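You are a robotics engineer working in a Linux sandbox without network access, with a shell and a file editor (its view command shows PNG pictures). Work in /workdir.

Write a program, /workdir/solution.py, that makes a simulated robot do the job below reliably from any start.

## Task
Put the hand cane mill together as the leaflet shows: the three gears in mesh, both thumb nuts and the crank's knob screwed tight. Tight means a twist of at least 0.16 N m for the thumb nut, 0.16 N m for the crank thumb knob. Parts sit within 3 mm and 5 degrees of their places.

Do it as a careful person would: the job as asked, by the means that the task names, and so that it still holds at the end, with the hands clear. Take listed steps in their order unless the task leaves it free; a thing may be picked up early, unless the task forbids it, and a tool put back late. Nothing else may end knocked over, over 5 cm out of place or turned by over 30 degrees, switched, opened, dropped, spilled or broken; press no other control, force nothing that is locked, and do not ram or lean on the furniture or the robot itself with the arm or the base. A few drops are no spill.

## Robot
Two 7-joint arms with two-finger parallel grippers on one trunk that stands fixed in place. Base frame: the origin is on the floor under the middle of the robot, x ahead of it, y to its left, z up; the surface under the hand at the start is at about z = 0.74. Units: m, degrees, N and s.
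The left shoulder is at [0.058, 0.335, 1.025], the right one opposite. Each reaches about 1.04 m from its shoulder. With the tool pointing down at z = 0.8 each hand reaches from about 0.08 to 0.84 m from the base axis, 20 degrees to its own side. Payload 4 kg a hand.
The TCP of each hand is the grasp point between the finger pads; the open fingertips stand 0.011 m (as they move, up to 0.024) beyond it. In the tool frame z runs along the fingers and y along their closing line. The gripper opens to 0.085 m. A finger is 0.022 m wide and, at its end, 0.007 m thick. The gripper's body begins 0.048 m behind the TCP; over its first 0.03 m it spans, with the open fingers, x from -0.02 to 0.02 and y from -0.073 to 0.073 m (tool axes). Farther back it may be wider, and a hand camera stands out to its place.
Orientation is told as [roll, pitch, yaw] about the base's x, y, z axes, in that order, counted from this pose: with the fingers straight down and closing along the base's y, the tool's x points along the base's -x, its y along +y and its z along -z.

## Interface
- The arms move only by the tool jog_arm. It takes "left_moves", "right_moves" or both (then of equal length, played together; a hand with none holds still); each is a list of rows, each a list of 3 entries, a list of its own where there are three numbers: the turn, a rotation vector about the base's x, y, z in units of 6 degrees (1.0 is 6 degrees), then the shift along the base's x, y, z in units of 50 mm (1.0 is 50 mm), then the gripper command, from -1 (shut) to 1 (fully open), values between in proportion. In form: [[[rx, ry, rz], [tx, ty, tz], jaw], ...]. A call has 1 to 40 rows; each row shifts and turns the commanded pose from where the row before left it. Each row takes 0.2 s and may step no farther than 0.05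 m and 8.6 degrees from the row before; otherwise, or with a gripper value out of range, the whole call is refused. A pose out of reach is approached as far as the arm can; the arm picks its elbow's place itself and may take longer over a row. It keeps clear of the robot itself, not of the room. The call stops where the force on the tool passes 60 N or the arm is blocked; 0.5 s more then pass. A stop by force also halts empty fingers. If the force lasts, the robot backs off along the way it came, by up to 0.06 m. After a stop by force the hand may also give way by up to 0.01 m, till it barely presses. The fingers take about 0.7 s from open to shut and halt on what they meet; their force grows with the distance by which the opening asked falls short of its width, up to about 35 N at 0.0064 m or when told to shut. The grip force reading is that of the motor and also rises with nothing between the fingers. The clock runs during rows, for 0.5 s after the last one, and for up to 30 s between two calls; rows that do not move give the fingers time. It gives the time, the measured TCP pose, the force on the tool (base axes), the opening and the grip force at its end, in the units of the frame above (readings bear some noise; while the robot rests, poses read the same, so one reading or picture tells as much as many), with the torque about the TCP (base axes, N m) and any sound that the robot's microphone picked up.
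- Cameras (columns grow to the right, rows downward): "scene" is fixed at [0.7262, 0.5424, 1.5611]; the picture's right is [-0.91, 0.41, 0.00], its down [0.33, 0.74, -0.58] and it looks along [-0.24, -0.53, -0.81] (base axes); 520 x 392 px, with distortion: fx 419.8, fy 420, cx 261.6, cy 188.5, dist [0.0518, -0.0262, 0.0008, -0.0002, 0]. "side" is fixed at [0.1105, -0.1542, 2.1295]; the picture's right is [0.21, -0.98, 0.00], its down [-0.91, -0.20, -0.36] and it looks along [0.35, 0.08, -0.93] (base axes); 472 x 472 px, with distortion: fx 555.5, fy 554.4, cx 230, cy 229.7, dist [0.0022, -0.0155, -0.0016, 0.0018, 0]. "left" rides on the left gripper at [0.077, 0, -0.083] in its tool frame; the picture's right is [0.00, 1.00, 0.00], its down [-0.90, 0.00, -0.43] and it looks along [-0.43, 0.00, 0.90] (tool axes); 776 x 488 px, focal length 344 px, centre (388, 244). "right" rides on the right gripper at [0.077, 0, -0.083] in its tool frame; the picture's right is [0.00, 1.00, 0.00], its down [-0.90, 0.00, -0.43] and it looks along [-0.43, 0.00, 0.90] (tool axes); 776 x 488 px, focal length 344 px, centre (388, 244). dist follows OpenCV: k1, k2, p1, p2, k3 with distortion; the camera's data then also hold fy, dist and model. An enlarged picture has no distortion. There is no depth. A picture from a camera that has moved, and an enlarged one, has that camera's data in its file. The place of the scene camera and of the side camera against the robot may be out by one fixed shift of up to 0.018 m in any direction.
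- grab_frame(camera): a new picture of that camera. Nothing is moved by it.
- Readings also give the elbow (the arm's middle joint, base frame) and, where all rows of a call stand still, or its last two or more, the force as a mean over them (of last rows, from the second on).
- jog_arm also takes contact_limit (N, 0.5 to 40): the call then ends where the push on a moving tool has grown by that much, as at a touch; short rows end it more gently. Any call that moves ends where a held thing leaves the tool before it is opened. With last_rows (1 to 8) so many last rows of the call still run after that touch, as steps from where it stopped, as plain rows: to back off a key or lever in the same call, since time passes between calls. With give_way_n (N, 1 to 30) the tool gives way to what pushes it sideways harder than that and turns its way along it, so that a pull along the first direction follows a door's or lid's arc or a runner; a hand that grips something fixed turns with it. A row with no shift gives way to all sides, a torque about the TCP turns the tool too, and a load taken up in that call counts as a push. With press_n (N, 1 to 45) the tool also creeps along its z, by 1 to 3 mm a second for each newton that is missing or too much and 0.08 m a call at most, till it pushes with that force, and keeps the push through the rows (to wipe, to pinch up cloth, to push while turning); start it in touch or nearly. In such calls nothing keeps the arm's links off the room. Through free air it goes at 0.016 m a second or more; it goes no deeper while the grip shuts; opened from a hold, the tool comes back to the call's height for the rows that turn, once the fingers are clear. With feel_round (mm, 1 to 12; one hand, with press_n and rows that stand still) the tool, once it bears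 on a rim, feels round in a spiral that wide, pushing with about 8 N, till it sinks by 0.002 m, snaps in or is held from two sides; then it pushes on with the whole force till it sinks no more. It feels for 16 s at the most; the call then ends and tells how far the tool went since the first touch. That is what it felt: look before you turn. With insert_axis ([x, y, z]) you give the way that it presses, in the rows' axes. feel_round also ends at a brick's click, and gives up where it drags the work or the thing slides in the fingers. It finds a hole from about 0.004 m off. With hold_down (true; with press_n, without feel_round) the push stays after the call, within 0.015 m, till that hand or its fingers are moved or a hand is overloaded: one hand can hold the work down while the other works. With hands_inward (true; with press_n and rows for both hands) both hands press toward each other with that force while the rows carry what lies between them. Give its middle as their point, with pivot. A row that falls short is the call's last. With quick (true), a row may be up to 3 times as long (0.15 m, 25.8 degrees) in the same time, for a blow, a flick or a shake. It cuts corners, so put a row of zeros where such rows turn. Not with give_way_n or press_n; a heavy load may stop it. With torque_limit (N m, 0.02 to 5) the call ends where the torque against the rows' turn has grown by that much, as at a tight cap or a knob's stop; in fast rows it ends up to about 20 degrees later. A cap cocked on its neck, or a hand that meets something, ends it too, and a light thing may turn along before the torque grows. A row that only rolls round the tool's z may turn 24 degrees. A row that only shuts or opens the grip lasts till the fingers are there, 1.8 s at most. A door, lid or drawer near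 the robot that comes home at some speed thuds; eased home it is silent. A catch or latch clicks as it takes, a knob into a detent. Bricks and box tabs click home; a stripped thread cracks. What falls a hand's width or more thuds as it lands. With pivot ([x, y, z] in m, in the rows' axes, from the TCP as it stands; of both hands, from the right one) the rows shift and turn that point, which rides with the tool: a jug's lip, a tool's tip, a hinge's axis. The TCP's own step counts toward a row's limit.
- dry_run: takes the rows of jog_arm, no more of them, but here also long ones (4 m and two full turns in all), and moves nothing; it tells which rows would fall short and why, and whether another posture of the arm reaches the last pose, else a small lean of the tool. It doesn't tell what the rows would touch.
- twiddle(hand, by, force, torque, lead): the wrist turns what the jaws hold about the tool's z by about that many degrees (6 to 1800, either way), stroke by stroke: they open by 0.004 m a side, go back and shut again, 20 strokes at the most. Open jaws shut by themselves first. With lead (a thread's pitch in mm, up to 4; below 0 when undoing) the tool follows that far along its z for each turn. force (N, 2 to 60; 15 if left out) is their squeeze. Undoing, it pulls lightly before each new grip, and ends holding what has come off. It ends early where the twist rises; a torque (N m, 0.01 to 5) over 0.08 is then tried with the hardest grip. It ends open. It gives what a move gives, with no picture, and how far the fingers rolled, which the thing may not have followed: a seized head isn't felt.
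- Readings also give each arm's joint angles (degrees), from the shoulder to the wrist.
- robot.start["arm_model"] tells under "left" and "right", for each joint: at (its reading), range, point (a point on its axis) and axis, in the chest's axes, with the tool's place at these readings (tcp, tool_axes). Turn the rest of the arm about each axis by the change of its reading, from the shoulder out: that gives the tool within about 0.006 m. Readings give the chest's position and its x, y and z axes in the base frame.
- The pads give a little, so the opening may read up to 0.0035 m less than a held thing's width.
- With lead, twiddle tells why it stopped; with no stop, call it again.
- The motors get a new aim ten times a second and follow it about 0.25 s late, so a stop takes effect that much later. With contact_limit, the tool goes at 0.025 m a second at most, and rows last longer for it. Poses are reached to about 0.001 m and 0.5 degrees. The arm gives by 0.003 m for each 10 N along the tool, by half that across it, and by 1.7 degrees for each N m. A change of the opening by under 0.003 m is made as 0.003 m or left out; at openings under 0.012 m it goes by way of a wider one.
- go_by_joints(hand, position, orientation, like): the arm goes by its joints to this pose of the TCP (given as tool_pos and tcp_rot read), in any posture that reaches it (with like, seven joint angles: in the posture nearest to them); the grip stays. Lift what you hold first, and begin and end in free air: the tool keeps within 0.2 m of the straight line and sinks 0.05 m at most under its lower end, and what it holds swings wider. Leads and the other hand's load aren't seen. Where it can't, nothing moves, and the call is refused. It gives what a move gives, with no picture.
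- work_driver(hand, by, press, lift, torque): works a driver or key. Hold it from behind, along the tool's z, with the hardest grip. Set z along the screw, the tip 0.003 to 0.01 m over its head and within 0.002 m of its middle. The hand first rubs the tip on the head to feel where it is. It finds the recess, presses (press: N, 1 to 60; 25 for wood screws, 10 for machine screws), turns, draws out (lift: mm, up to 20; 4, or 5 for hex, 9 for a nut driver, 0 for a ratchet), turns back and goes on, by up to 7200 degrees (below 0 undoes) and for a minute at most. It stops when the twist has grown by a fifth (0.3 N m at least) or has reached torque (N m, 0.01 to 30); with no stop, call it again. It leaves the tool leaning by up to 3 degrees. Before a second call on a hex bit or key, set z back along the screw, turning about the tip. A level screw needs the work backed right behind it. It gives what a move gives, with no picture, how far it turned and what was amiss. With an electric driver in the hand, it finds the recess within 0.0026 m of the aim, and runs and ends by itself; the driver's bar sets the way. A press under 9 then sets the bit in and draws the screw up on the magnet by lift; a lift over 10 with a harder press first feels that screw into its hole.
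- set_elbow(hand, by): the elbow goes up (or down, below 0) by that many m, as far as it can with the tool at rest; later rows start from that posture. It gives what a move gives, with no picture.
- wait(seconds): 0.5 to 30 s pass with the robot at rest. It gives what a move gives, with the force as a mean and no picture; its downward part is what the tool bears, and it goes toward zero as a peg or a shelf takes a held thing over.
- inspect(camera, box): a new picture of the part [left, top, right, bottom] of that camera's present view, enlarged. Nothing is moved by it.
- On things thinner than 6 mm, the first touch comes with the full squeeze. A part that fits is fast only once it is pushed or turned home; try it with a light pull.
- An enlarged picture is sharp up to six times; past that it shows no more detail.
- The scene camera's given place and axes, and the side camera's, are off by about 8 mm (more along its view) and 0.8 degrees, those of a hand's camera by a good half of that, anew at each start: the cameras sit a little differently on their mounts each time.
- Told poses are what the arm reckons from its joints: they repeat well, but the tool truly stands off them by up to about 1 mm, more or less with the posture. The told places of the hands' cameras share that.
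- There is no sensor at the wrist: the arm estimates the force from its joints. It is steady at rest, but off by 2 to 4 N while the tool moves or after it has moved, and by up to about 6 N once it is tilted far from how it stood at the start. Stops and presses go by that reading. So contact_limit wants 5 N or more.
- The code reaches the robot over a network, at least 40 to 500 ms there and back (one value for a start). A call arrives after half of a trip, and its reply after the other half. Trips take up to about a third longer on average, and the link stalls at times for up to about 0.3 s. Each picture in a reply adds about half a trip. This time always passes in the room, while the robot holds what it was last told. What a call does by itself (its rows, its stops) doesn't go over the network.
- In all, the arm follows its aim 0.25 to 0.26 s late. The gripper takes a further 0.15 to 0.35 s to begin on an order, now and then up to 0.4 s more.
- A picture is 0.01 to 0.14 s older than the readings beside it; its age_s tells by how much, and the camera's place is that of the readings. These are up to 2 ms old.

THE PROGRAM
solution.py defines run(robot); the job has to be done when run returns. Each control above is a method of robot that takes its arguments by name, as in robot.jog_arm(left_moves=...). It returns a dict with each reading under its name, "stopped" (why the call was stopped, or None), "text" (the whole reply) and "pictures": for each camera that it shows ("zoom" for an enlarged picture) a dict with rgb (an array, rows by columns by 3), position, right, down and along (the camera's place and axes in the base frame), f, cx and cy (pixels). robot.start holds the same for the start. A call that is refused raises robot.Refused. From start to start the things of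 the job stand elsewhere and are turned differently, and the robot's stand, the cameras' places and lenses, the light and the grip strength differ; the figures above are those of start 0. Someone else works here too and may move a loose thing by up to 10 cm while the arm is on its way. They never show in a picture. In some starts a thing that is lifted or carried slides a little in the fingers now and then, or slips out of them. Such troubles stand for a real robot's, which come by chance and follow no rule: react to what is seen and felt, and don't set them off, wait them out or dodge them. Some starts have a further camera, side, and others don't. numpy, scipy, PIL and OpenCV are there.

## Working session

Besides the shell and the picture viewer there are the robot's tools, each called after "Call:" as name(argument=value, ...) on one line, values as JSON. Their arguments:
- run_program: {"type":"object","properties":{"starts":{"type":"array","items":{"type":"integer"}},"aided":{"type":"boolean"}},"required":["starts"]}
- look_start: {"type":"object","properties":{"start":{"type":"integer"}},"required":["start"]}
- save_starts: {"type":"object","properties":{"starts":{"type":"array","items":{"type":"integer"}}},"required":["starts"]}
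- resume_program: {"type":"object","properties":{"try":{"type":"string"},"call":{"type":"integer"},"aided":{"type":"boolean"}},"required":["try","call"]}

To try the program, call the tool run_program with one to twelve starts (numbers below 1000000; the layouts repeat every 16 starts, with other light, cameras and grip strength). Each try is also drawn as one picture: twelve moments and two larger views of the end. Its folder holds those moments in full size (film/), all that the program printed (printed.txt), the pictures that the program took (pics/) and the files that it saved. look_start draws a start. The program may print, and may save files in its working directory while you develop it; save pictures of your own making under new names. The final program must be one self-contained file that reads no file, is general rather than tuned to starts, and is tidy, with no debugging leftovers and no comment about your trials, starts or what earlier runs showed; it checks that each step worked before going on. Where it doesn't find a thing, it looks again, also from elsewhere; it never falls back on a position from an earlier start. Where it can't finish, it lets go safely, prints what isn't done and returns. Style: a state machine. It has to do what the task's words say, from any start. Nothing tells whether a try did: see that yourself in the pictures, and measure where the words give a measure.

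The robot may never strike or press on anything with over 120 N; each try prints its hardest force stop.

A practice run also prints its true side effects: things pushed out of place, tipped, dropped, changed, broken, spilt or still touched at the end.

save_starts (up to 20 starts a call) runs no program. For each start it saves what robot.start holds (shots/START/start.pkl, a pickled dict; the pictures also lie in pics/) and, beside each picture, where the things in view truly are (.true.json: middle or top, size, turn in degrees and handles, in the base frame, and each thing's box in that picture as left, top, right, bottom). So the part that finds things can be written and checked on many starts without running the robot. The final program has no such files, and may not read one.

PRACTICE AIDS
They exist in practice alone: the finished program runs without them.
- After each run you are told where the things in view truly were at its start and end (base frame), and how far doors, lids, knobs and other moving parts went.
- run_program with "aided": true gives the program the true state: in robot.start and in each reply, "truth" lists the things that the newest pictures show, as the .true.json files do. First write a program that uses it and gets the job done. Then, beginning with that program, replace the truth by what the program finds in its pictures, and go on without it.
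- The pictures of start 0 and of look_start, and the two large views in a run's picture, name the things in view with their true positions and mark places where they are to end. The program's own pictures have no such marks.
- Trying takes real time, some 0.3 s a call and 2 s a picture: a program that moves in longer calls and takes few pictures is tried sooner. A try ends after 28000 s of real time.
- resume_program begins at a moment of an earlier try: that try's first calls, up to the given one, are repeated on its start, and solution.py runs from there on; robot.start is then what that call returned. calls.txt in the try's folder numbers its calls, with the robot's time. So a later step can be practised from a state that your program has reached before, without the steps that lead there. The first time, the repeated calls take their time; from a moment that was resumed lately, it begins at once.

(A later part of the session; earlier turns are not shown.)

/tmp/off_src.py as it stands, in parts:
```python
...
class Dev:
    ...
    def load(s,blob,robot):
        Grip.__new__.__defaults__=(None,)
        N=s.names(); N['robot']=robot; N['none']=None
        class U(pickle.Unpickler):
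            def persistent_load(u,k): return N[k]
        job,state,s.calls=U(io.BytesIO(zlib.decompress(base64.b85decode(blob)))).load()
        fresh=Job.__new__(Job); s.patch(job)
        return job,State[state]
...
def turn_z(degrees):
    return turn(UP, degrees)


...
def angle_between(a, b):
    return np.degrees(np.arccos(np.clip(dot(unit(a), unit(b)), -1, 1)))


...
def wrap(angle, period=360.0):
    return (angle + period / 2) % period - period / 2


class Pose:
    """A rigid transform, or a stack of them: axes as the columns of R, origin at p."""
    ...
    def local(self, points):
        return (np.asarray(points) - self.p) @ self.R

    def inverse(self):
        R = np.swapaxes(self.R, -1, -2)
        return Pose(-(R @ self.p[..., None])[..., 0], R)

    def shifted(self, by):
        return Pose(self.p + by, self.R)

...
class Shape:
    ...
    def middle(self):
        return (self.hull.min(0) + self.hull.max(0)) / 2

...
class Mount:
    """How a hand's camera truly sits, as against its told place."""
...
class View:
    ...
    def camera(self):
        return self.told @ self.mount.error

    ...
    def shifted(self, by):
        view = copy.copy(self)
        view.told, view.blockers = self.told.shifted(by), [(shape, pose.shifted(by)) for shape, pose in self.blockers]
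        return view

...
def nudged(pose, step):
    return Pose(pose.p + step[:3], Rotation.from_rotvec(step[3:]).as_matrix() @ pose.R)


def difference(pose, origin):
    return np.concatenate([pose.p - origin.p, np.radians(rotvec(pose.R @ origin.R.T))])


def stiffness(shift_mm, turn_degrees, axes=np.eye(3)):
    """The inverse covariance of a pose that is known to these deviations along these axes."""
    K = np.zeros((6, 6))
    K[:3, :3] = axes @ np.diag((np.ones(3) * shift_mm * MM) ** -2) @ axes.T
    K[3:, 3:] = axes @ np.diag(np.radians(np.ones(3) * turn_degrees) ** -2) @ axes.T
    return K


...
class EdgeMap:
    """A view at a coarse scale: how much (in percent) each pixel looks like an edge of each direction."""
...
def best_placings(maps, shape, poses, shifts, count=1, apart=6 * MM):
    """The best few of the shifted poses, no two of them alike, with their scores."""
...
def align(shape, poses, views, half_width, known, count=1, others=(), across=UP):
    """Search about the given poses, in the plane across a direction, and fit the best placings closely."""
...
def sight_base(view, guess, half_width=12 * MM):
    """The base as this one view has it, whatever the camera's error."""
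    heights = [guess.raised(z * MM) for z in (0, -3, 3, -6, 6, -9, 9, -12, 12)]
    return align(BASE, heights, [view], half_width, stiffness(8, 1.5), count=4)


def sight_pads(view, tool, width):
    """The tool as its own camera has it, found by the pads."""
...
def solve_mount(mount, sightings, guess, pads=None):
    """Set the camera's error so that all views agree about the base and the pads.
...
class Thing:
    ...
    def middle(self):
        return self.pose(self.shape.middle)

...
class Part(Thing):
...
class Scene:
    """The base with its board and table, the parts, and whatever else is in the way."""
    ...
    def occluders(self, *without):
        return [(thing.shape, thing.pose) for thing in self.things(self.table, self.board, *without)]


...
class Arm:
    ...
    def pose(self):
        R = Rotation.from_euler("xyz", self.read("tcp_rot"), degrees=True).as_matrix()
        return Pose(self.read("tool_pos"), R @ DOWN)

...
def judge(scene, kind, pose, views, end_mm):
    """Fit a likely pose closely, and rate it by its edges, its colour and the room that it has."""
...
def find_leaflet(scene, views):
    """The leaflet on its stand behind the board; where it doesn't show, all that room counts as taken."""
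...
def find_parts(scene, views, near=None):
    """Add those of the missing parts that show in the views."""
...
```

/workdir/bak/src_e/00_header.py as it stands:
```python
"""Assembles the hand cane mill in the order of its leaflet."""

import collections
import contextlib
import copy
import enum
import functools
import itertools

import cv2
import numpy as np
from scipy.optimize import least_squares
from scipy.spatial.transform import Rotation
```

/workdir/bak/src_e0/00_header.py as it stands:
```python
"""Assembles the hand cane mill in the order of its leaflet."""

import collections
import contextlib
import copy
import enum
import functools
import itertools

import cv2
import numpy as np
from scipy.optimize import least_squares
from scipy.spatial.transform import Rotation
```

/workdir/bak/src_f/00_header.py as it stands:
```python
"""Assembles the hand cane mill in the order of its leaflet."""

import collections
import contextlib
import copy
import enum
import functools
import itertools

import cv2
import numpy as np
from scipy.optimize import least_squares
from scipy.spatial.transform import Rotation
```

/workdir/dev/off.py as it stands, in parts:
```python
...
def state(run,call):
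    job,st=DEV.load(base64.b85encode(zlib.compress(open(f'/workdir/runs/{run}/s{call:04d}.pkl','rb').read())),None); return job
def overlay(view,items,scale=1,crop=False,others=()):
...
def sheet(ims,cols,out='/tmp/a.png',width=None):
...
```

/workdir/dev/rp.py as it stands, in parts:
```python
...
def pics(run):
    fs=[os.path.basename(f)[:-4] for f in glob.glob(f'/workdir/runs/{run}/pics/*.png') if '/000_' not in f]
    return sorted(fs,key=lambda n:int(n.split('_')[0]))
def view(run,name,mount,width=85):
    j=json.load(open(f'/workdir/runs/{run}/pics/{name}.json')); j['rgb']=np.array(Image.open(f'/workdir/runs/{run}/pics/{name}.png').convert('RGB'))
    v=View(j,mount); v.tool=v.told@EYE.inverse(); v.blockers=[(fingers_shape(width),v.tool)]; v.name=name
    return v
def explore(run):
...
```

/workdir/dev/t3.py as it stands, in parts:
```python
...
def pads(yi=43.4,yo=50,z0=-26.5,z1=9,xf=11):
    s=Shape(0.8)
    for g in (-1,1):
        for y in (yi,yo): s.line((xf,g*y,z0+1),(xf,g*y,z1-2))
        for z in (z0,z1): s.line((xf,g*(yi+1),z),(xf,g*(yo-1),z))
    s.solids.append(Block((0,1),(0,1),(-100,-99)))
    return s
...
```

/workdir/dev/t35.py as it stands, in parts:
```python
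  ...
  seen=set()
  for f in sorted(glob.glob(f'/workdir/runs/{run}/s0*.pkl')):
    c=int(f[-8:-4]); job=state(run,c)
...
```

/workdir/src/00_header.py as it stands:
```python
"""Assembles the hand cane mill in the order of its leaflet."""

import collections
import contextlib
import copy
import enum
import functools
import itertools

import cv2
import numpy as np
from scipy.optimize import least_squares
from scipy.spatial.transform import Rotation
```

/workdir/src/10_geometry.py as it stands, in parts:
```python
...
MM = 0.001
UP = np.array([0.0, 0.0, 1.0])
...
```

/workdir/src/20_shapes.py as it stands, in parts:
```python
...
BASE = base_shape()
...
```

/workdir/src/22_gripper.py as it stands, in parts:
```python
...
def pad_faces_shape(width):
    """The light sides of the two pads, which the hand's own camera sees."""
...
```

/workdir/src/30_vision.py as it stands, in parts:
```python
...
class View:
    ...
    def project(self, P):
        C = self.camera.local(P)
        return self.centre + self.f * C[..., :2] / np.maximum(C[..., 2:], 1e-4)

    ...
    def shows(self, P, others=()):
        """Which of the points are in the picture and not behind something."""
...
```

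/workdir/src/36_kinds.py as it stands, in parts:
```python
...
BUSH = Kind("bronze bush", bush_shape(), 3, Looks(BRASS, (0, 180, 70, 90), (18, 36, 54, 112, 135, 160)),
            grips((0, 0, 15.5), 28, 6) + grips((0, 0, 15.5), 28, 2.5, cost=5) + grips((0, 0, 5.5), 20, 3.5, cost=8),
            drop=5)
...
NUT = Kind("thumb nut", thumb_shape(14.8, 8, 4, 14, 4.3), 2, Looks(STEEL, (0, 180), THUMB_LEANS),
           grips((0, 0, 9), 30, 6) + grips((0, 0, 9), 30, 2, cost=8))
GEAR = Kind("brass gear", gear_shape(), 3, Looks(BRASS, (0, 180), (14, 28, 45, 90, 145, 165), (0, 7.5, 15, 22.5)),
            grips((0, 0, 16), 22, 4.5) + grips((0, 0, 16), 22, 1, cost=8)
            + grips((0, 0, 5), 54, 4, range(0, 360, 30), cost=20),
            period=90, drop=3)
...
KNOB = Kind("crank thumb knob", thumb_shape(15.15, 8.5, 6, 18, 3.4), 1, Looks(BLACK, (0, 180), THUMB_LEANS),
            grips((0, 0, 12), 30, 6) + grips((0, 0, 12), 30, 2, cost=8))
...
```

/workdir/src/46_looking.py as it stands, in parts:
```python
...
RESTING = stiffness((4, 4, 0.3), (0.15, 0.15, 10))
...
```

View /tmp/a.png

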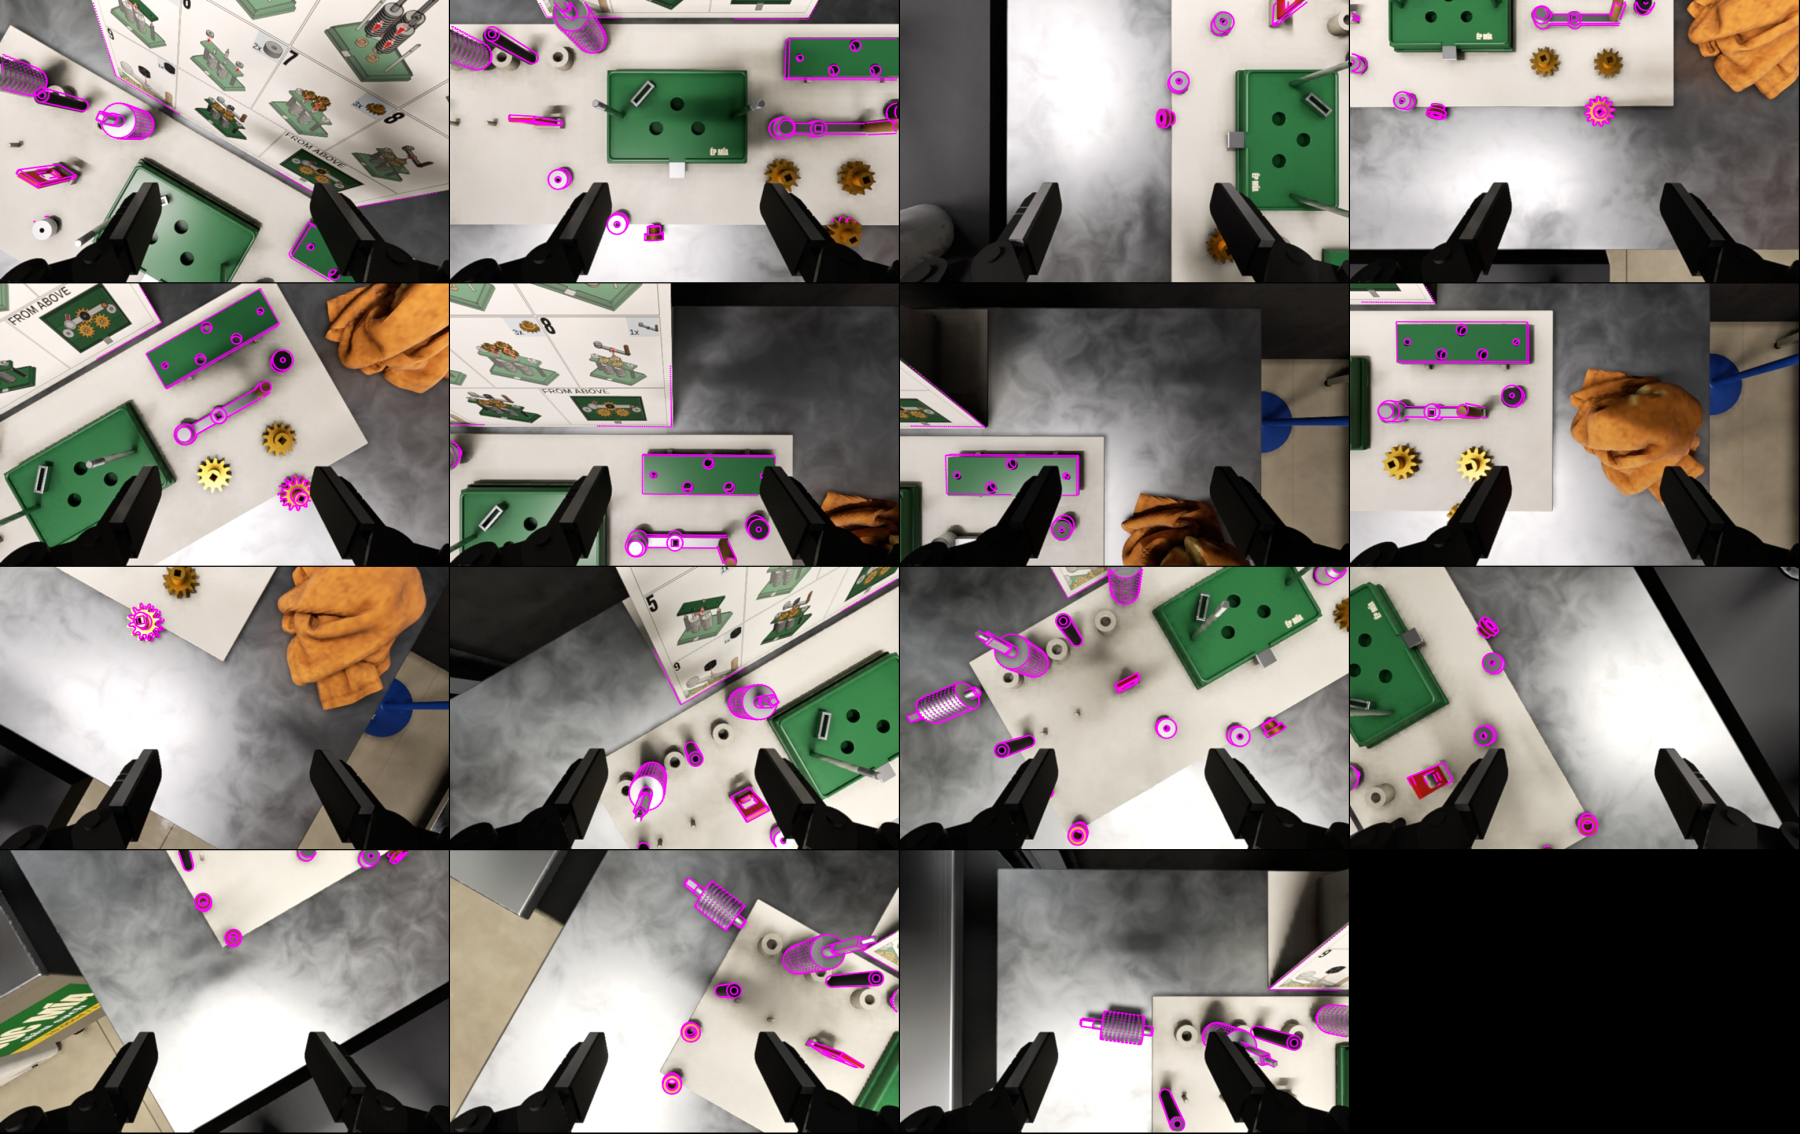

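```bash
cd /workdir/runs; for d in 019* 020* 022*; do echo -n "$d "; grep -h " calib [rl]" $d/log.txt | sed -E 's/.*calib (r|l)[a-z]* mount \[[^]]*\] (\[[^]]*\]) base (\[[^]]*\]) ([-0-9.]*) discord (.*)/\1 \2 \3 yaw \4 d \5 |/' | tr '\n' ' '; grep -h "found brass gear" $d/log.txt | head -3 | awk '{printf "%s ", $6}'; echo; done; cd ../dev; python3 - <<'E'
from rp import *
for n in '015_zoom 019_zoom 023_zoom 068_zoom 071_zoom 075_zoom'.split():
    v=view('024_start139',n,Mount()); print(n,v.told.p,angle_between(v.told.axis,-UP),v.f)
E
```

```text
019_start65 r [0.43 0.13 0.10] [727.78 -129.91 769.90] yaw -0.31 d 0.77 | l [0.56 -0.14 0.28] [727.85 -129.60 769.41] yaw -0.19 d 0.98 | 0.42 0.42 0.39 
019_start67 r [-0.36 -0.05 -0.14] [627.95 -129.87 769.59] yaw 0.06 d 0.48 | l [-0.35 0.13 0.00] [628.03 -129.94 769.89] yaw -0.20 d 0.47 | 0.51 0.50 0.48 
019_start69 r [-0.01 0.15 0.09] [628.06 -180.19 768.85] yaw 0.08 d 0.58 | l [-0.04 0.45 -0.10] [627.55 -179.86 768.55] yaw -0.31 d 1.04 | 0.49 0.48 0.38 
019_start70 r [0.03 0.01 -0.01] [628.47 -180.70 768.71] yaw 0.32 d 0.81 | l [0.16 -0.62 0.26] [628.07 -179.52 769.12] yaw 0.10 d 0.61 | 0.37 0.37 0.33 
019_start71 r [0.00 0.03 0.22] [627.96 -279.99 769.81] yaw 0.16 d 0.74 | l [0.18 0.66 0.20] [627.59 -279.07 769.90] yaw -0.15 d 0.74 | 0.52 0.43 0.31 
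019_start73 r [-0.32 -0.00 0.43] [628.24 -180.40 769.18] yaw 0.18 d 0.54 | l [-0.74 -0.11 -0.21] [627.54 -179.99 769.23] yaw -0.31 d 1.24 | 0.41 0.30 0.30 
019_start74 r [0.21 0.20 0.25] [678.02 -129.66 769.29] yaw -0.01 d 0.35 | l [0.21 -0.14 0.07] [677.75 -129.82 769.57] yaw 0.08 d 0.59 | 0.52 0.46 0.42 
019_start75 r [0.28 0.44 -0.37] [627.81 -178.28 769.57] yaw 0.16 d 0.40 | l [-0.28 0.29 0.27] [627.40 -179.67 768.94] yaw -0.16 d 0.91 | 0.50 0.48 0.37 
019_start76 r [-0.07 -0.20 -0.17] [678.14 -180.32 769.97] yaw 0.00 d 0.59 | l [0.06 0.13 0.17] [677.63 -179.29 768.95] yaw -0.05 d 0.82 | 0.51 0.50 0.50 
019_start77 r [0.08 0.20 0.17] [628.02 -179.32 769.26] yaw 0.07 d 0.48 | l [0.31 -0.38 0.33] [627.50 -179.52 768.61] yaw -0.04 d 0.84 | 0.51 0.48 0.44 
019_start78 r [-0.50 0.03 -0.47] [628.35 -180.97 768.86] yaw 0.23 d 0.57 | l [-0.24 0.04 0.65] [628.02 -179.43 768.27] yaw -0.29 d 0.96 | 0.44 0.38 0.31 
020_start81 r [0.03 -0.22 -0.25] [730.20 -130.22 769.75] yaw 0.28 d 1.18 | l [0.42 0.29 -0.35] [728.55 -129.33 769.53] yaw -0.00 d 1.12 | 0.42 0.42 0.40 
020_start82 r [0.23 -0.49 -0.62] [627.90 -180.32 769.76] yaw 0.20 d 0.34 | l [0.37 -0.03 -0.10] [627.63 -180.34 770.54] yaw 0.14 d 0.58 | 0.44 0.42 0.39 
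020_start83 r [0.12 -0.17 -0.27] [627.72 -130.18 769.44] yaw 0.06 d 0.59 | l [0.42 -0.10 -0.08] [629.33 -129.45 769.88] yaw -0.01 d 0.93 | 0.55 0.52 0.49 
020_start84 r [0.11 -0.01 0.13] [628.01 -179.65 769.72] yaw 0.39 d 0.57 | l [-0.15 -0.16 0.27] [627.54 -179.54 769.61] yaw -0.07 d 1.00 | 0.48 0.40 0.37 
020_start85 r [0.32 0.10 0.09] [627.74 -179.40 770.00] yaw -0.19 d 0.37 | l [0.16 -0.49 0.24] [627.37 -179.75 770.22] yaw -0.17 d 0.66 | 0.50 0.48 0.43 
020_start88 r [-0.20 0.45 -0.03] [627.74 -179.49 768.32] yaw 0.13 d 0.62 | l [-0.22 -0.31 -0.18] [627.54 -179.76 768.88] yaw -0.33 d 1.08 | 0.52 0.46 0.45 
020_start90 r [0.27 -0.07 0.12] [678.14 -129.26 769.53] yaw 0.22 d 0.45 | l [-0.11 -0.03 0.02] [677.95 -130.68 769.45] yaw 0.30 d 1.11 | 0.57 0.47 0.38 
020_start92 r [-0.00 0.06 0.19] [678.11 -180.16 769.06] yaw 0.04 d 0.68 | l [0.19 -0.16 0.08] [677.48 -179.92 769.80] yaw -0.19 d 0.59 | 0.50 0.44 0.47 
020_start93 r [-0.63 -0.03 -0.73] [628.54 -180.08 768.49] yaw 0.30 d 0.80 | l [0.00 0.19 -0.18] [627.61 -179.32 769.25] yaw 0.01 d 0.63 | 0.42 0.36 0.30 
020_start94 r [0.42 -0.50 -0.10] [627.97 -179.12 769.02] yaw 0.09 d 0.44 | l [0.47 0.07 0.42] [627.82 -178.75 768.85] yaw 0.19 d 0.65 | 0.44 0.42 0.28 
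020_start95 r [-0.16 -0.20 0.02] [677.99 -80.03 769.39] yaw 0.04 d 0.58 | l [0.31 -0.06 0.64] [678.23 -79.24 768.69] yaw -0.04 d 0.41 | 0.59 0.55 0.54 
022_start102 r [-0.05 0.32 -0.11] [628.35 -179.27 769.67] yaw 0.39 d 0.83 | l [-0.28 0.01 0.17] [627.15 -180.32 769.07] yaw -0.20 d 1.27 | 0.36 0.33 0.39 
022_start103 r [-0.08 0.35 -0.04] [628.92 -279.46 769.97] yaw 0.37 d 0.86 | l [0.12 -0.14 0.11] [628.74 -279.47 769.82] yaw 0.18 d 0.79 | 0.37 0.36 0.34 
022_start104 r [0.09 0.17 0.19] [627.94 -179.80 769.48] yaw -0.02 d 0.34 | l [0.26 -0.42 -0.16] [629.26 -180.01 770.79] yaw 0.69 d 1.35 | 0.53 0.47 0.46 
022_start105 r [-0.39 -0.19 -0.52] [627.24 -180.04 769.18] yaw 0.12 d 0.59 | l [-0.38 0.07 0.34] [627.28 -180.20 768.85] yaw -0.15 d 1.09 | 0.42 0.42 0.50 
022_start107 r [0.23 -0.13 -0.21] [627.27 -180.18 770.40] yaw 0.14 d 0.70 | l [-0.31 -0.03 0.46] [628.67 -179.27 769.72] yaw -0.22 d 1.48 | 0.45 0.42 0.49 
022_start108 r [-0.39 -0.15 0.01] [679.02 -180.68 769.46] yaw -0.08 d 0.64 | l [0.15 0.32 -0.39] [678.01 -179.70 769.28] yaw -0.26 d 0.66 | 0.57 0.55 0.54 
022_start109 r [-0.21 -0.07 0.04] [628.55 -180.19 769.20] yaw -0.02 d 1.13 | l [0.02 0.29 -0.05] [627.89 -180.28 769.51] yaw 0.02 d 0.71 | 0.50 0.47 0.42 
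022_start110 r [-0.34 -0.17 -0.56] [627.92 -180.00 769.50] yaw 0.14 d 0.41 | l [-0.09 -0.01 0.28] [627.42 -180.08 768.77] yaw -0.08 d 0.64 | 0.40 0.38 0.46 
022_start113 r [0.24 -0.36 0.26] [728.19 -130.48 768.90] yaw -0.15 d 0.78 | l [0.12 0.46 0.13] [728.34 -130.11 769.71] yaw -0.07 d 1.23 | 0.47 0.46 0.46 
022_start97 r [0.28 0.48 -0.16] [728.22 -130.02 770.79] yaw 0.10 d 0.64 | l [0.34 -0.36 0.65] [728.20 -128.72 769.15] yaw -0.05 d 0.81 | 0.49 0.49 0.48 
022_start99 r [0.64 -0.26 -0.02] [627.82 -129.89 770.09] yaw 0.09 d 0.42 | l [0.45 -0.09 0.18] [628.30 -129.84 770.17] yaw -0.09 d 0.48 | 0.57 0.54 0.54 
015_zoom [ 0.636 -0.044  1.033] 25.04992254105015 589.5
019_zoom [ 0.67  -0.121  1.06 ] 18.86564770000713 587.9
023_zoom [ 0.699 -0.22   1.06 ] 18.699248144045725 589.7
068_zoom [ 0.691 -0.144  1.06 ] 12.818058270253252 586.9
071_zoom [ 0.556 -0.18   1.06 ] 20.801170957005187 587.7
075_zoom [ 0.664 -0.117  1.06 ] 20.356070345321175 588.1
```

```bash
cd /workdir/dev; sed -n 110,220p ../src/30_vision.py; python3 - <<'E'
from rp import *
run='024_start133'; N=pics(run); ims=[]
for n in N:
    if int(n.split('_')[0])<340: continue
    v=view(run,n,Mount()); P=np.array([[.602,-.064,.79]])
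    if v.shows(P)[0] and v.f<400 and len(ims)<20:
        u=v.project(P)[0].astype(int); a=np.clip(u-90,0,v.size-180); im=cv2.resize(v.rgb[a[1]:a[1]+180,a[0]:a[0]+180],None,fx=1.6,fy=1.6,interpolation=cv2.INTER_CUBIC); cv2.putText(im,n,(2,16),0,.6,(255,0,0),2); ims.append(im)
print([n for n in N if int(n.split('_')[0])>300]); sheet(ims,5)
E
```

```text
class Matches:
    """The steps in brightness that lie across a shape's edges in one view."""

    CHOICES = 4

    def __init__(self, view, shape, pose, reach, others=()):
        self.view = view
        points, tangents = view.visible_edges(shape, pose, others)
        uv = view.project(pose(points))
        along = view.project(pose(points + tangents * 0.2 * MM)) - uv
        depth = view.camera.local(pose(points))[:, 2]
        keep = np.linalg.norm(along, axis=1) > 0.25 * 0.2 * MM * view.f / depth
        self.points, self.uv, along = points[keep], uv[keep], unit(along[keep])
        self.normal = along[:, ::-1] * [1, -1]
        self.count = len(self.points)
        if self.count:
            self.pixel = float(np.median(depth)) / view.f
            self.find_steps(along, int(np.clip(reach / self.pixel, 4, 60)))

    def find_steps(self, along, reach):
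        offsets = np.arange(-reach, reach + 1)
        line = self.uv[:, None] + offsets[:, None] * self.normal[:, None]
        gx, gy = (sum(sample(g, line + s * along[:, None]) / np.float32(3 * GRAIN) for s in (-1.3, 0, 1.3))
                  for g in self.view.slopes)
        nx, ny = self.normal[:, 0, None, None], self.normal[:, 1, None, None]
        across = np.linalg.norm(gx * nx + gy * ny, axis=2)
        askew = np.linalg.norm(gy * nx - gx * ny, axis=2)
        before, here, after = across[:, :-2], across[:, 1:-1], across[:, 2:]
        clean = np.maximum(here - 1.6 * askew[:, 1:-1] - 1.5, 0)
        strength = np.where((here > before) & (here >= after), clean / (clean + 2.5), 0)
        place = offsets[1:-1] + 0.5 * (after - before) / np.maximum(2 * here - before - after, 1e-6)
        order = np.argsort(-strength * (1 - 0.4 * np.abs(offsets[1:-1]) / reach), 1)[:, :self.CHOICES]
        self.offsets = np.take_along_axis(place, order, 1)
        self.strength = np.take_along_axis(strength, order, 1)

    def residuals(self, pose, tolerance):
        """Per edge point: the way to its likeliest step in m, and the weight of that match."""
        moved = ((self.view.project(pose(self.points)) - self.uv) * self.normal).sum(1)
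        misses = (self.offsets - moved[:, None]) * self.pixel
        weights = self.strength * np.exp(-0.5 * (misses / max(tolerance, 0.8 * self.pixel)) ** 2)
        best = np.arange(self.count), weights.argmax(1)
        return misses[best], weights[best]

    def jacobian(self, pose):
        """How shifts and turns of the shape show across its edges."""
        camera, P = self.view.camera, pose(self.points)
        C = camera.local(P)
        slope = np.column_stack([self.normal, -(self.normal * C[:, :2]).sum(1) / C[:, 2]])
        slope = slope * (self.pixel * self.view.f / C[:, 2:]) @ camera.R.T
        return np.hstack([slope, np.cross(P - pose.p, slope)])

    def noise(self, tolerance):
        return np.sqrt(max(self.count / 60, 1)) * max(tolerance / 2, 0.4 * self.pixel)


def nudged(pose, step):
    return Pose(pose.p + step[:3], Rotation.from_rotvec(step[3:]).as_matrix() @ pose.R)


def difference(pose, origin):
    return np.concatenate([pose.p - origin.p, np.radians(rotvec(pose.R @ origin.R.T))])


def stiffness(shift_mm, turn_degrees, axes=np.eye(3)):
    """The inverse covariance of a pose that is known to these deviations along these axes."""
    K = np.zeros((6, 6))
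    K[:3, :3] = axes @ np.diag((np.ones(3) * shift_mm * MM) ** -2) @ axes.T
    K[3:, 3:] = axes @ np.diag(np.radians(np.ones(3) * turn_degrees) ** -2) @ axes.T
    return K


def stages(start_mm, end_mm=0.15):
    n = max(2, int(np.ceil(np.log(start_mm / end_mm) / np.log(2.2))) + 1)
    return np.geomspace(start_mm, end_mm, n) * MM


Fit = collections.namedtuple("Fit", "pose support count")


def support(matches, pose, tolerance=0.3 * MM):
    """The share of the edge points in view that the pictures bear out, and their number."""
    weights = [m.residuals(pose, tolerance)[1] for m in matches if m.count]
    count = sum(map(len, weights))
    return (float(np.concatenate(weights).mean()) if count else 0.0), count


def fit_pose(shape, pose, views, known, start_mm=2.0, others=(), end_mm=0.15):
    """Move a shape until its edges lie on those in the views; known holds it near where it starts."""
    prior, matches = pose, []
    for tolerance in stages(start_mm, end_mm):
        matches = [m for m in (Matches(v, shape, pose, 2.5 * tolerance, others) for v in views)
                   if m.count]
        for _ in range(4):
            H, g = known.copy(), -known @ difference(pose, prior)
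            for m in matches:
                misses, weights = m.residuals(pose, tolerance)
                J = m.jacobian(pose)
                weighted = J.T * (weights / m.noise(tolerance) ** 2)
                H += weighted @ J
                g += weighted @ misses
            pose = nudged(pose, np.linalg.solve(H, g))
    return Fit(pose, *support(matches, pose, max(2 * end_mm, 0.3) * MM))


['304_zoom', '309_zoom', '312_zoom', '313_zoom', '315_zoom', '320_zoom', '327_zoom', '328_left', '331_zoom', '332_left', '336_zoom', '341_zoom', '355_right', '358_right', '362_right', '367_left', '370_left', '373_left', '376_left', '380_left', '383_left', '388_right', '391_right', '394_right', '399_right', '405_right', '408_right', '411_right', '414_right', '417_right', '425_left', '428_left', '431_left', '434_left', '437_left', '440_left', '446_right', '449_right', '452_right', '457_right', '460_right', '463_right', '466_right', '469_right', '472_right', '480_left', '483_left', '486_left', '489_left', '492_left', '495_left', '500_right', '503_right', '507_right', '510_right', '513_right', '516_right', '519_right', '522_right', '525_right']
```

View /tmp/a.png

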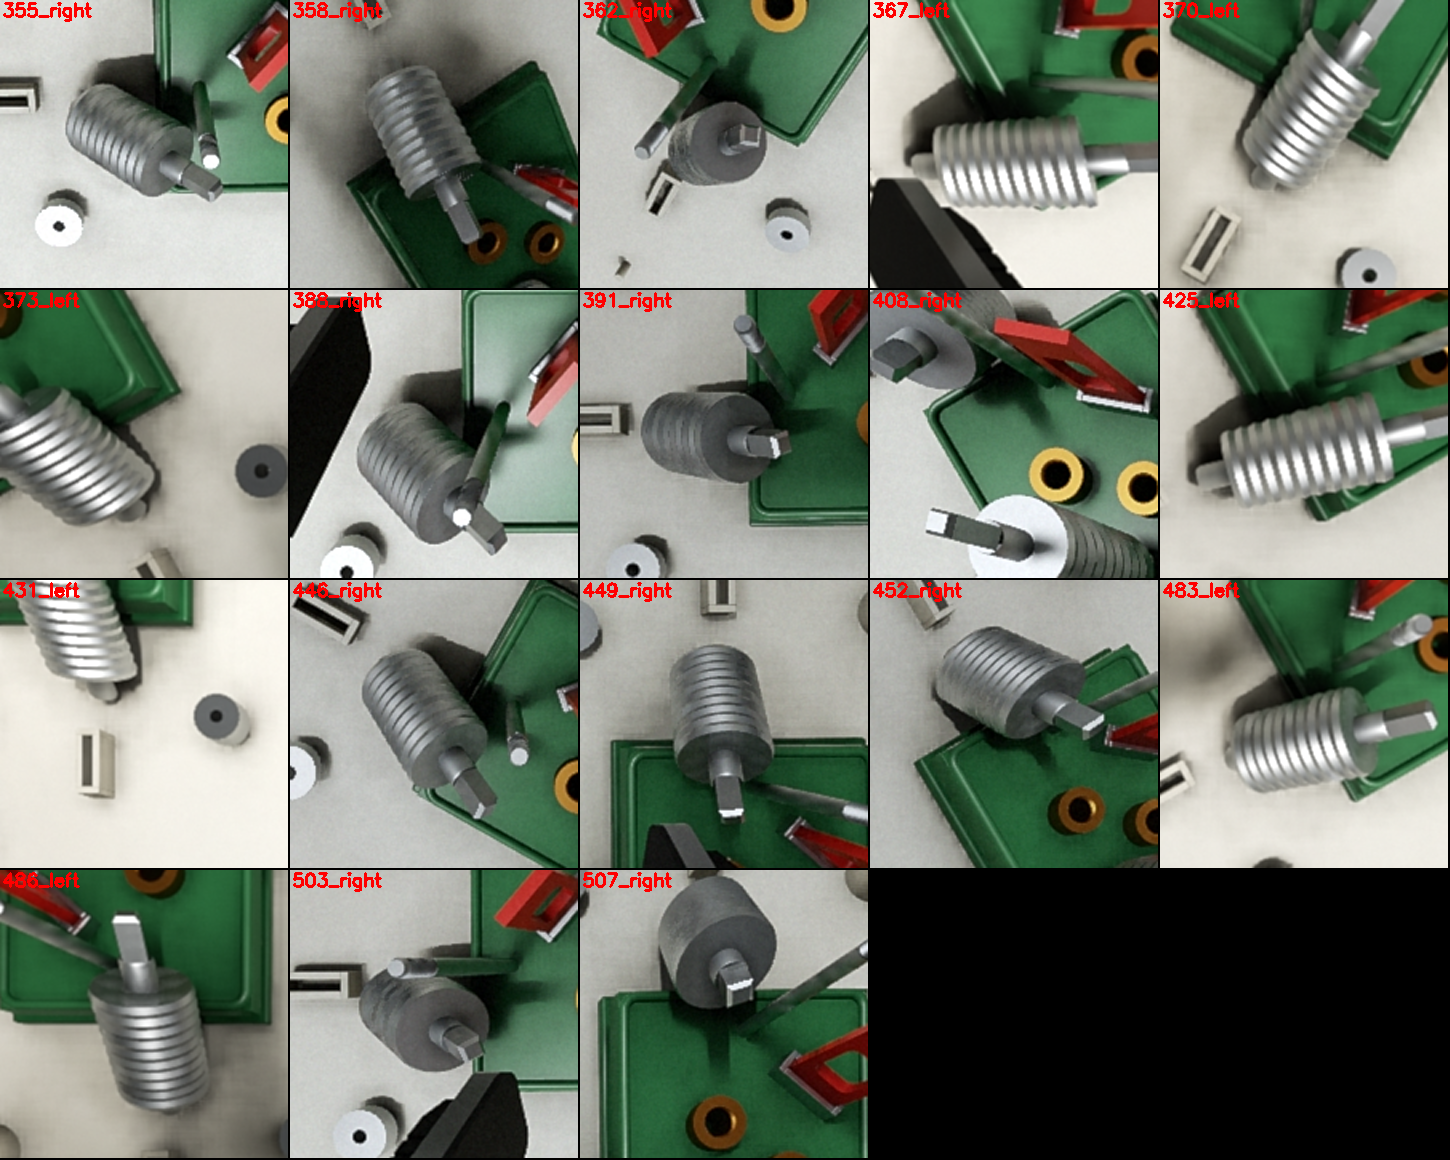

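```bash
cd /workdir/dev
cat > t50.py <<'E'
# gather per-view sightings of base and flat parts (camera frame), for calibration experiments
from rp import *
import pickle
DEV.log=lambda *a:None
def gather(run):
    names=pics(run); f=sorted(glob.glob(f'/workdir/runs/{run}/s0*.pkl'))
    if f: sc=state(run,int(f[0][-8:-4])).scene; base=sc.base
    else:
        base,views,_,_,_=explore(run); sc=Scene(base); sc.clutter=[find_leaflet(sc,views)]; find_parts(sc,views)
        for p in((.538,-.344),(.535,-.459)):
            fs=[judge(sc,GEAR,Pose((*p,.748),turn_z(a)),views,.5) for a in range(0,30,5)]; sc.parts.append(Part(GEAR,max(fs,key=lambda f:f.score).pose))
    k=1; out={}
    for side in('right','left'):
        m=Mount(); z=[]
        while names[k].endswith('zoom'): z.append(names[k]); k+=1
        v=view(run,z[0],m,55); pads=sight_pads(v,v.tool,55.); S=[]
        for n in z[1:]:
            w=view(run,n,m); f=sight_base(w,base)
            if f.support>.45: S.append((w,f.pose))
        cal=[(w.told,w.camera.inverse()@p) for w,p in S]; anchor=(v.told,v.camera.local(pads.pose.p),v.tool.p,pads.support)
        seen,d=solve_mount(m,S,base,(v,pads.pose,v.tool)); wide=[]; ties=[]
        for i in range(9 if side=='right' else 6):
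            w=view(run,names[k],m); k+=1
            share=w.shows(seen(BASE.flesh)).mean()
            if share>.3:
                f=fit_pose(BASE,seen,[w],stiffness(4,1),3.0,end_mm=.3); wide.append((w.told,w.camera.inverse()@f.pose,share,f.support,f.count))
            for j,p in enumerate(sc.parts):
                if p.kind in(GEAR,BUSH,NUT,KNOB) and (p.pose.tilt<1 or p.pose.tilt>179) and w.shows(p.pose(p.shape.flesh),sc.occluders(p)).mean()>.95:
                    f=align(p.shape,[p.pose.shifted(seen.p-base.p)],[w],6*MM,RESTING,2)
                    if f.support>.45: ties.append((j,w.told,w.camera.local(f.pose(p.shape.middle)),p.middle[2],f.support))
        P=lambda x:(x.p,x.R)
        out[side]=dict(cal=[(P(a),P(b)) for a,b in cal],anchor=(P(anchor[0]),*anchor[1:]),wide=[(P(a),P(b),*r) for a,b,*r in wide],ties=[(j,P(a),*r) for j,a,*r in ties],base=P(seen))
    return out
for run in sys.argv[1:]:
    try: pickle.dump(gather(run),open(f'/tmp/cal_{run}.pkl','wb'))
    except Exception as e: print(run,repr(e))
E
cd ../runs; A=$(ls -d 022* 020_start8[1-5]); B="$(ls -d 019* 020_start9* ) 024_start139"; cd ../dev; (time python3 t50.py $A) 2>&1 | grep -v "^$" & (python3 t50.py $B); wait; ls /tmp/cal_*.pkl | wc -l
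```

```text
real	1m56.940s
user	1m51.561s
sys	0m3.267s
right 0.7900839601530486 [-5.603 -1.152  6.247] [ 0.629 -0.182  0.77 ] 0.684693764006322 1.0591534442662505
left 0.8686075813901372 [-4.206 -1.168  4.412] [ 0.628 -0.18   0.77 ] 0.09338116024867998 0.9503302052849067
33
```

```bash
cd /workdir/dev; cat > t51.py <<'E'
from off import *
import pickle
def solve(D,wide=None,cal=(.5,.12),tilt=0,ties=False):
    S=[(Pose(*a),Pose(*b),np.repeat([cal[0]*MM,np.radians(cal[1])],3)) for a,b in D['cal']]
    if wide: S+=[(Pose(*a),Pose(*b),np.array([wide[0]*MM]*2+[wide[1]*MM]+[np.radians(wide[2])]*2+[np.radians(wide[3])])) for a,b,sh,su,n in D['wide'] if sh>wide[4] and su>.4]
    told,seen,true,sup=D['anchor']; told=Pose(*told); spread=np.repeat([5*MM,np.radians(.6)],3)
    def un(x): return nudged(Pose(),x[:6]),Pose(x[6:9],Rotation.from_rotvec([x[10],x[11],0]).as_matrix()@turn_z(x[9]))
    def mis(x):
        e,b=un(x); g=[difference(t@e@s,b)/n for t,s,n in S]
        if sup>.5: g.append(((told@e)(seen)-true)/(.1*MM))
        g.append(x[10:]/np.radians(max(tilt,1e-3)))
        return np.concatenate(g+[x[:6]/spread])
    b=Pose(*D['base']); r=least_squares(mis,np.r_[np.zeros(6),b.p,b.yaw,0,0],loss='soft_l1',x_scale='jac'); return (*un(r.x),len(S))
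def spread(D,e):
    G={}
    for j,t,c,z,s in D['ties']:
        cam=Pose(*t)@e; r=cam.R@c; G.setdefault(j,[]).append((cam.p+r*(z-cam.p[2])/r[2])[:2])
    R=[(np.array(g)-np.mean(g,0))*np.sqrt(len(g)/(len(g)-1)) for g in G.values() if len(g)>1]
    return np.sqrt((np.vstack(R)**2).sum(1).mean())*1000 if R else np.nan
V=dict(old={},wide=dict(wide=(.6,1.5,.6,.2,.5)),wide2=dict(wide=(.4,1.5,.6,.2,.3)),tilt=dict(tilt=.15),both=dict(wide=(.6,1.5,.6,.2,.5),tilt=.15),both2=dict(wide=(.4,1.5,.6,.2,.3),tilt=.15),loose=dict(wide=(.4,1.5,.6,.3,.3),cal=(.4,.3)))
T={s:[] for s in('right','left')}
for f in sorted(glob.glob('/tmp/cal_*.pkl')):
    D=pickle.load(open(f,'rb'))
    for s in T:
        row=[]
        for k,v in V.items():
            e,b,n=solve(D[s],**v); row.append((spread(D[s],e),b.yaw,n,*(b.p*1000)))
        T[s].append(row)
print(list(V))
for s in T:
    A=np.array(T[s]); print(s,'spread mean',np.nanmean(A[...,0],0),'max',np.nanmax(A[...,0],0)); print('  yaw mean',A[...,1].mean(0),'sd',A[...,1].std(0),'n',A[...,2].mean(0)); 
    for k,(m,o) in enumerate(((50,21.5),(50,29.5),(1000,769.6))): d=wrap(A[...,3+k]+o*(1 if k<2 else -1),m); print('  xyz'[2+k],d.mean(0),'sd',d.std(0))
    print('  139',A[-1,:,0],A[-1,:,1])
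E
python3 t51.py
```

```text
['old', 'wide', 'wide2', 'tilt', 'both', 'both2', 'loose']
right spread mean [1.079 0.79  0.77  0.98  0.8   0.806 0.778] max [5.101 4.845 4.787 5.198 4.797 4.857 5.195]
  yaw mean [0.132 0.037 0.016 0.051 0.021 0.004 0.019] sd [0.18  0.049 0.073 0.167 0.05  0.069 0.074] n [3.03  7.182 7.939 3.03  7.182 7.939 7.939]
x [-0.478 -0.347 -0.24  -0.45  -0.294 -0.184 -0.306] sd [1.16  1.221 1.174 1.162 1.224 1.177 1.106]
y [-0.763 -0.73  -0.67  -0.782 -0.757 -0.698 -0.686] sd [0.995 1.052 1.057 0.988 1.053 1.057 1.038]
z [0.274 0.131 0.073 0.278 0.136 0.077 0.124] sd [2.117 2.125 2.105 2.114 2.12  2.096 2.076]
  139 [1.138 0.457 0.393 0.672 0.564 0.696 0.493] [ 0.42   0.074  0.034 -0.056 -0.033 -0.048  0.005]
left spread mean [0.835 0.629 0.595 0.833 0.636 0.619 0.59 ] max [2.403 1.631 1.28  1.616 1.434 1.602 1.713]
  yaw mean [-0.035  0.057  0.057 -0.074  0.037  0.039  0.068] sd [0.186 0.099 0.08  0.161 0.086 0.076 0.078] n [3.    5.636 5.97  3.    5.636 5.97  5.97 ]
x [-0.773 -0.684 -0.618 -0.781 -0.704 -0.639 -0.597] sd [0.616 0.631 0.634 0.656 0.642 0.642 0.621]
y [-0.143 -0.299 -0.477 -0.193 -0.356 -0.561 -0.527] sd [0.501 0.497 0.525 0.539 0.566 0.609 0.616]
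z [-0.646 -0.753 -0.745 -0.637 -0.735 -0.718 -0.668] sd [0.572 0.541 0.54  0.583 0.564 0.559 0.556]
  139 [0.806 0.676 0.737 0.674 0.83  0.916 0.879] [0.203 0.178 0.186 0.056 0.168 0.177 0.235]
```

```bash
cd /workdir/dev; cat >> t51.py <<'E'
F=sorted(glob.glob('/tmp/cal_*.pkl')); A=np.array(T['right'])
for k in np.argsort(-A[:,1,0])[:4]:
    D=pickle.load(open(F[k],'rb'))['right']; print(F[k],A[k,:2],len(D['cal']),D['anchor'][3],[(round(w[2],2),round(w[3],2)) for w in D['wide']])
E
python3 t51.py | tail -8; grep -h "calib\|pads" ../runs/022_start10[89]/log.txt | cut -c1-160
```

```text
/tmp/cal_022_start99.pkl [[   5.099    0.076    3.     630.117 -130.776  777.319]
 [   4.845    0.046    7.     629.824 -131.362  777.259]] 3 0.683176475159201 [(np.float64(0.85), 0.79), (np.float64(1.0), 0.73), (np.float64(0.42), 0.76), (np.float64(0.45), 0.65), (np.float64(0.93), 0.7), (np.float64(0.85), 0.85)]
/tmp/cal_020_start95.pkl [[  5.101   0.421   3.    679.717 -80.406 778.624]
 [  4.761  -0.049   8.    681.029 -81.955 778.471]] 3 0.7085149474809033 [(np.float64(0.72), 0.74), (np.float64(1.0), 0.7), (np.float64(1.0), 0.76), (np.float64(0.43), 0.65), (np.float64(0.92), 0.65), (np.float64(0.85), 0.87)]
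/tmp/cal_020_start83.pkl [[   1.874    0.274    4.     626.901 -131.117  769.56 ]
 [   1.672    0.055    9.     627.003 -131.237  769.446]] 4 0.7801982556664654 [(np.float64(0.57), 0.76), (np.float64(1.0), 0.7), (np.float64(0.98), 0.75), (np.float64(0.4), 0.69), (np.float64(0.92), 0.66), (np.float64(0.87), 0.81)]
/tmp/cal_020_start94.pkl [[   0.754    0.062    3.     627.901 -180.036  768.687]
 [   0.815    0.023    7.     628.08  -179.928  768.604]] 3 0.7108938677639148 [(np.float64(0.88), 0.73), (np.float64(1.0), 0.64), (np.float64(1.0), 0.72), (np.float64(0.48), 0.8), (np.float64(0.92), 0.56)]
8 18s pads right 0.66 [-1.17 1.51 9.27]
12 23s calib view 0.71 [683.27 -181.76 760.53] 0.08 0.36
15 30s calib view 0.77 [680.20 -188.25 763.47] 0.02 0.31
18 35s calib view 0.81 [680.68 -176.52 759.46] -0.39 0.39
18 35s calib right mount [-1.20 2.16 -8.67] [-0.39 -0.15 0.01] base [679.02 -180.68 769.46] -0.08 discord 0.64
49 72s pads left 0.73 [-4.80 1.48 2.47]
53 80s calib view 0.77 [674.44 -179.48 764.84] -0.58 0.61
56 83s calib view 0.78 [676.01 -179.58 763.63] -0.57 0.42
59 89s calib view 0.76 [677.69 -178.97 764.16] -0.39 0.56
59 89s calib left mount [-2.37 -2.95 -4.38] [0.15 0.32 -0.39] base [678.01 -179.70 769.28] -0.26 discord 0.66
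8 18s pads right 0.72 [3.42 -3.22 -1.11]
12 23s calib view 0.69 [627.20 -175.52 769.26] 0.16 0.39
15 27s calib view 0.74 [626.38 -177.03 772.73] -0.08 0.32
18 35s calib view 0.76 [633.27 -180.61 771.97] 0.02 0.36
18 35s calib right mount [3.39 2.23 2.60] [-0.21 -0.07 0.04] base [628.55 -180.19 769.20] -0.02 discord 1.13
51 77s pads left 0.81 [1.49 -0.44 -7.95]
55 85s calib view 0.76 [627.68 -176.68 777.33] -0.04 0.42
58 89s calib view 0.77 [623.15 -180.10 776.45] -0.04 0.13
61 94s calib view 0.76 [631.34 -174.07 773.40] 0.22 0.28
61 94s calib left mount [-0.11 -2.05 7.82] [0.02 0.29 -0.05] base [627.89 -180.28 769.51] 0.02 discord 0.71
```

```bash
cd /workdir/dev; grep -h "pads" ../runs/022_start99/log.txt ../runs/020_start95/log.txt; cat > t52.py <<'E'
from rp import *
ims=[]
for run in('022_start99','020_start95'):
    n=pics(run)[1]; v=view(run,n,Mount(),55); v.blockers=[]
    for w in(54,55,56):
        pads=pad_faces_shape(w); ticks=np.arange(-14,14.1)*MM
        shifts=np.array(list(itertools.product(ticks,ticks[3:-3],ticks)))@v.tool.R.T
        pl=best_placings([EdgeMap(v,0.1,0.4*MM)],pads,[v.tool],shifts,6,1.5*MM)
        fits=[fit_pose(pads,p,[v],stiffness(5,0.02),0.8,end_mm=0.12) for _,p in pl]
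        print(run,w,[(round(f.support,2),v.tool.local(f.pose.p).round(4)*1000) for f in fits])
        if w==55: ims.append(overlay(v,[(pads,max(fits,key=lambda f:f.support).pose)]))
sheet(ims,2)
E
python3 t52.py; grep -n "def pad_faces_shape" -A16 ../src/22_gripper.py
```

```text
8 22s pads right 0.69 [-0.34 0.39 3.67]
49 96s pads left 0.77 [-1.62 6.04 -3.19]
8 18s pads right 0.69 [2.45 -7.39 5.64]
49 71s pads left 0.68 [-2.28 -0.41 -6.50]
022_start99 54 [(0.62, array([0.2, 1.6, 1.5])), (0.55, array([ 5.5,  4.2, -3.7])), (0.69, array([-5. , -1. ,  8.1])), (0.63, array([0.2, 1.6, 2.7])), (0.59, array([ 9.1,  6.1, -7.5])), (0.5, array([0.2, 1.6, 5.5]))]
022_start99 55 [(0.68, array([-0.7,  1.6,  2.7])), (0.68, array([-0.7,  1.6,  3.9])), (0.55, array([ 4.5,  4.2, -2.5])), (0.68, array([-6.1, -1. ,  9.4])), (0.58, array([ 8.2,  6.1, -6.4])), (0.55, array([-0.7,  1.6,  6.7]))]
022_start99 56 [(0.75, array([-1.6,  1.6,  5. ])), (0.55, array([ 3.5,  4.2, -1.3])), (0.51, array([ 3.5,  4.2, -0.3])), (0.54, array([ 7.4,  6.1, -5.3])), (0.68, array([-7.2, -1. , 10.8])), (0.61, array([-1.6,  1.6,  7.9]))]
020_start95 54 [(0.61, array([ 2.5, -6.3,  3.4])), (0.72, array([ -4.4, -10.6,  10.9])), (0.48, array([ 2.5, -6.3,  7. ])), (0.65, array([ 2.5, -6.3,  4.4])), (0.66, array([-2.5, -9.5,  8.9])), (0.45, array([ 2.4, -6.3,  9.1]))]
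020_start95 55 [(0.65, array([ 1.5, -6.4,  4.7])), (0.71, array([ -5.4, -10.7,  12.3])), (0.69, array([ 1.5, -6.4,  5.7])), (0.71, array([ -5.4, -10.7,  12.3])), (0.51, array([ 1.5, -6.4, 10. ])), (0.45, array([ 6.6, -3.2, -0.9]))]
020_start95 56 [(0.69, array([ -6.5, -10.9,  13.7])), (0.72, array([ 0.7, -6.5,  5.8])), (0.76, array([ 0.7, -6.5,  6.9])), (0.66, array([-4.6, -9.8, 11.6])), (0.47, array([ 5.7, -3.3,  0.4])), (0.55, array([ 0.7, -6.5, 13. ]))]
48:def pad_faces_shape(width):
49-    """The light sides of the two pads, which the hand's own camera sees."""
50-    s, tip = Shape(1.0), tip_reach(width)
51-    for side in (-1, 1):
52-        inner, outer = side * (width / 2 + 1.2), side * (width / 2 + 6.6)
53-        s.spacing = 1.0
54-        for y in (inner, outer):
55-            s.line((11, y, tip - 36.5), (11, y, tip - 8))
56-        s.spacing = 0.2
57-        s.line((11, inner + side * 0.7, tip - 37.5), (11, outer - side * 0.7, tip - 37.5))
58-        s.solids.append(Block((-11, 10), (inner, outer), (tip - 37, tip - 1)))
59-    return s
60-
61-
```

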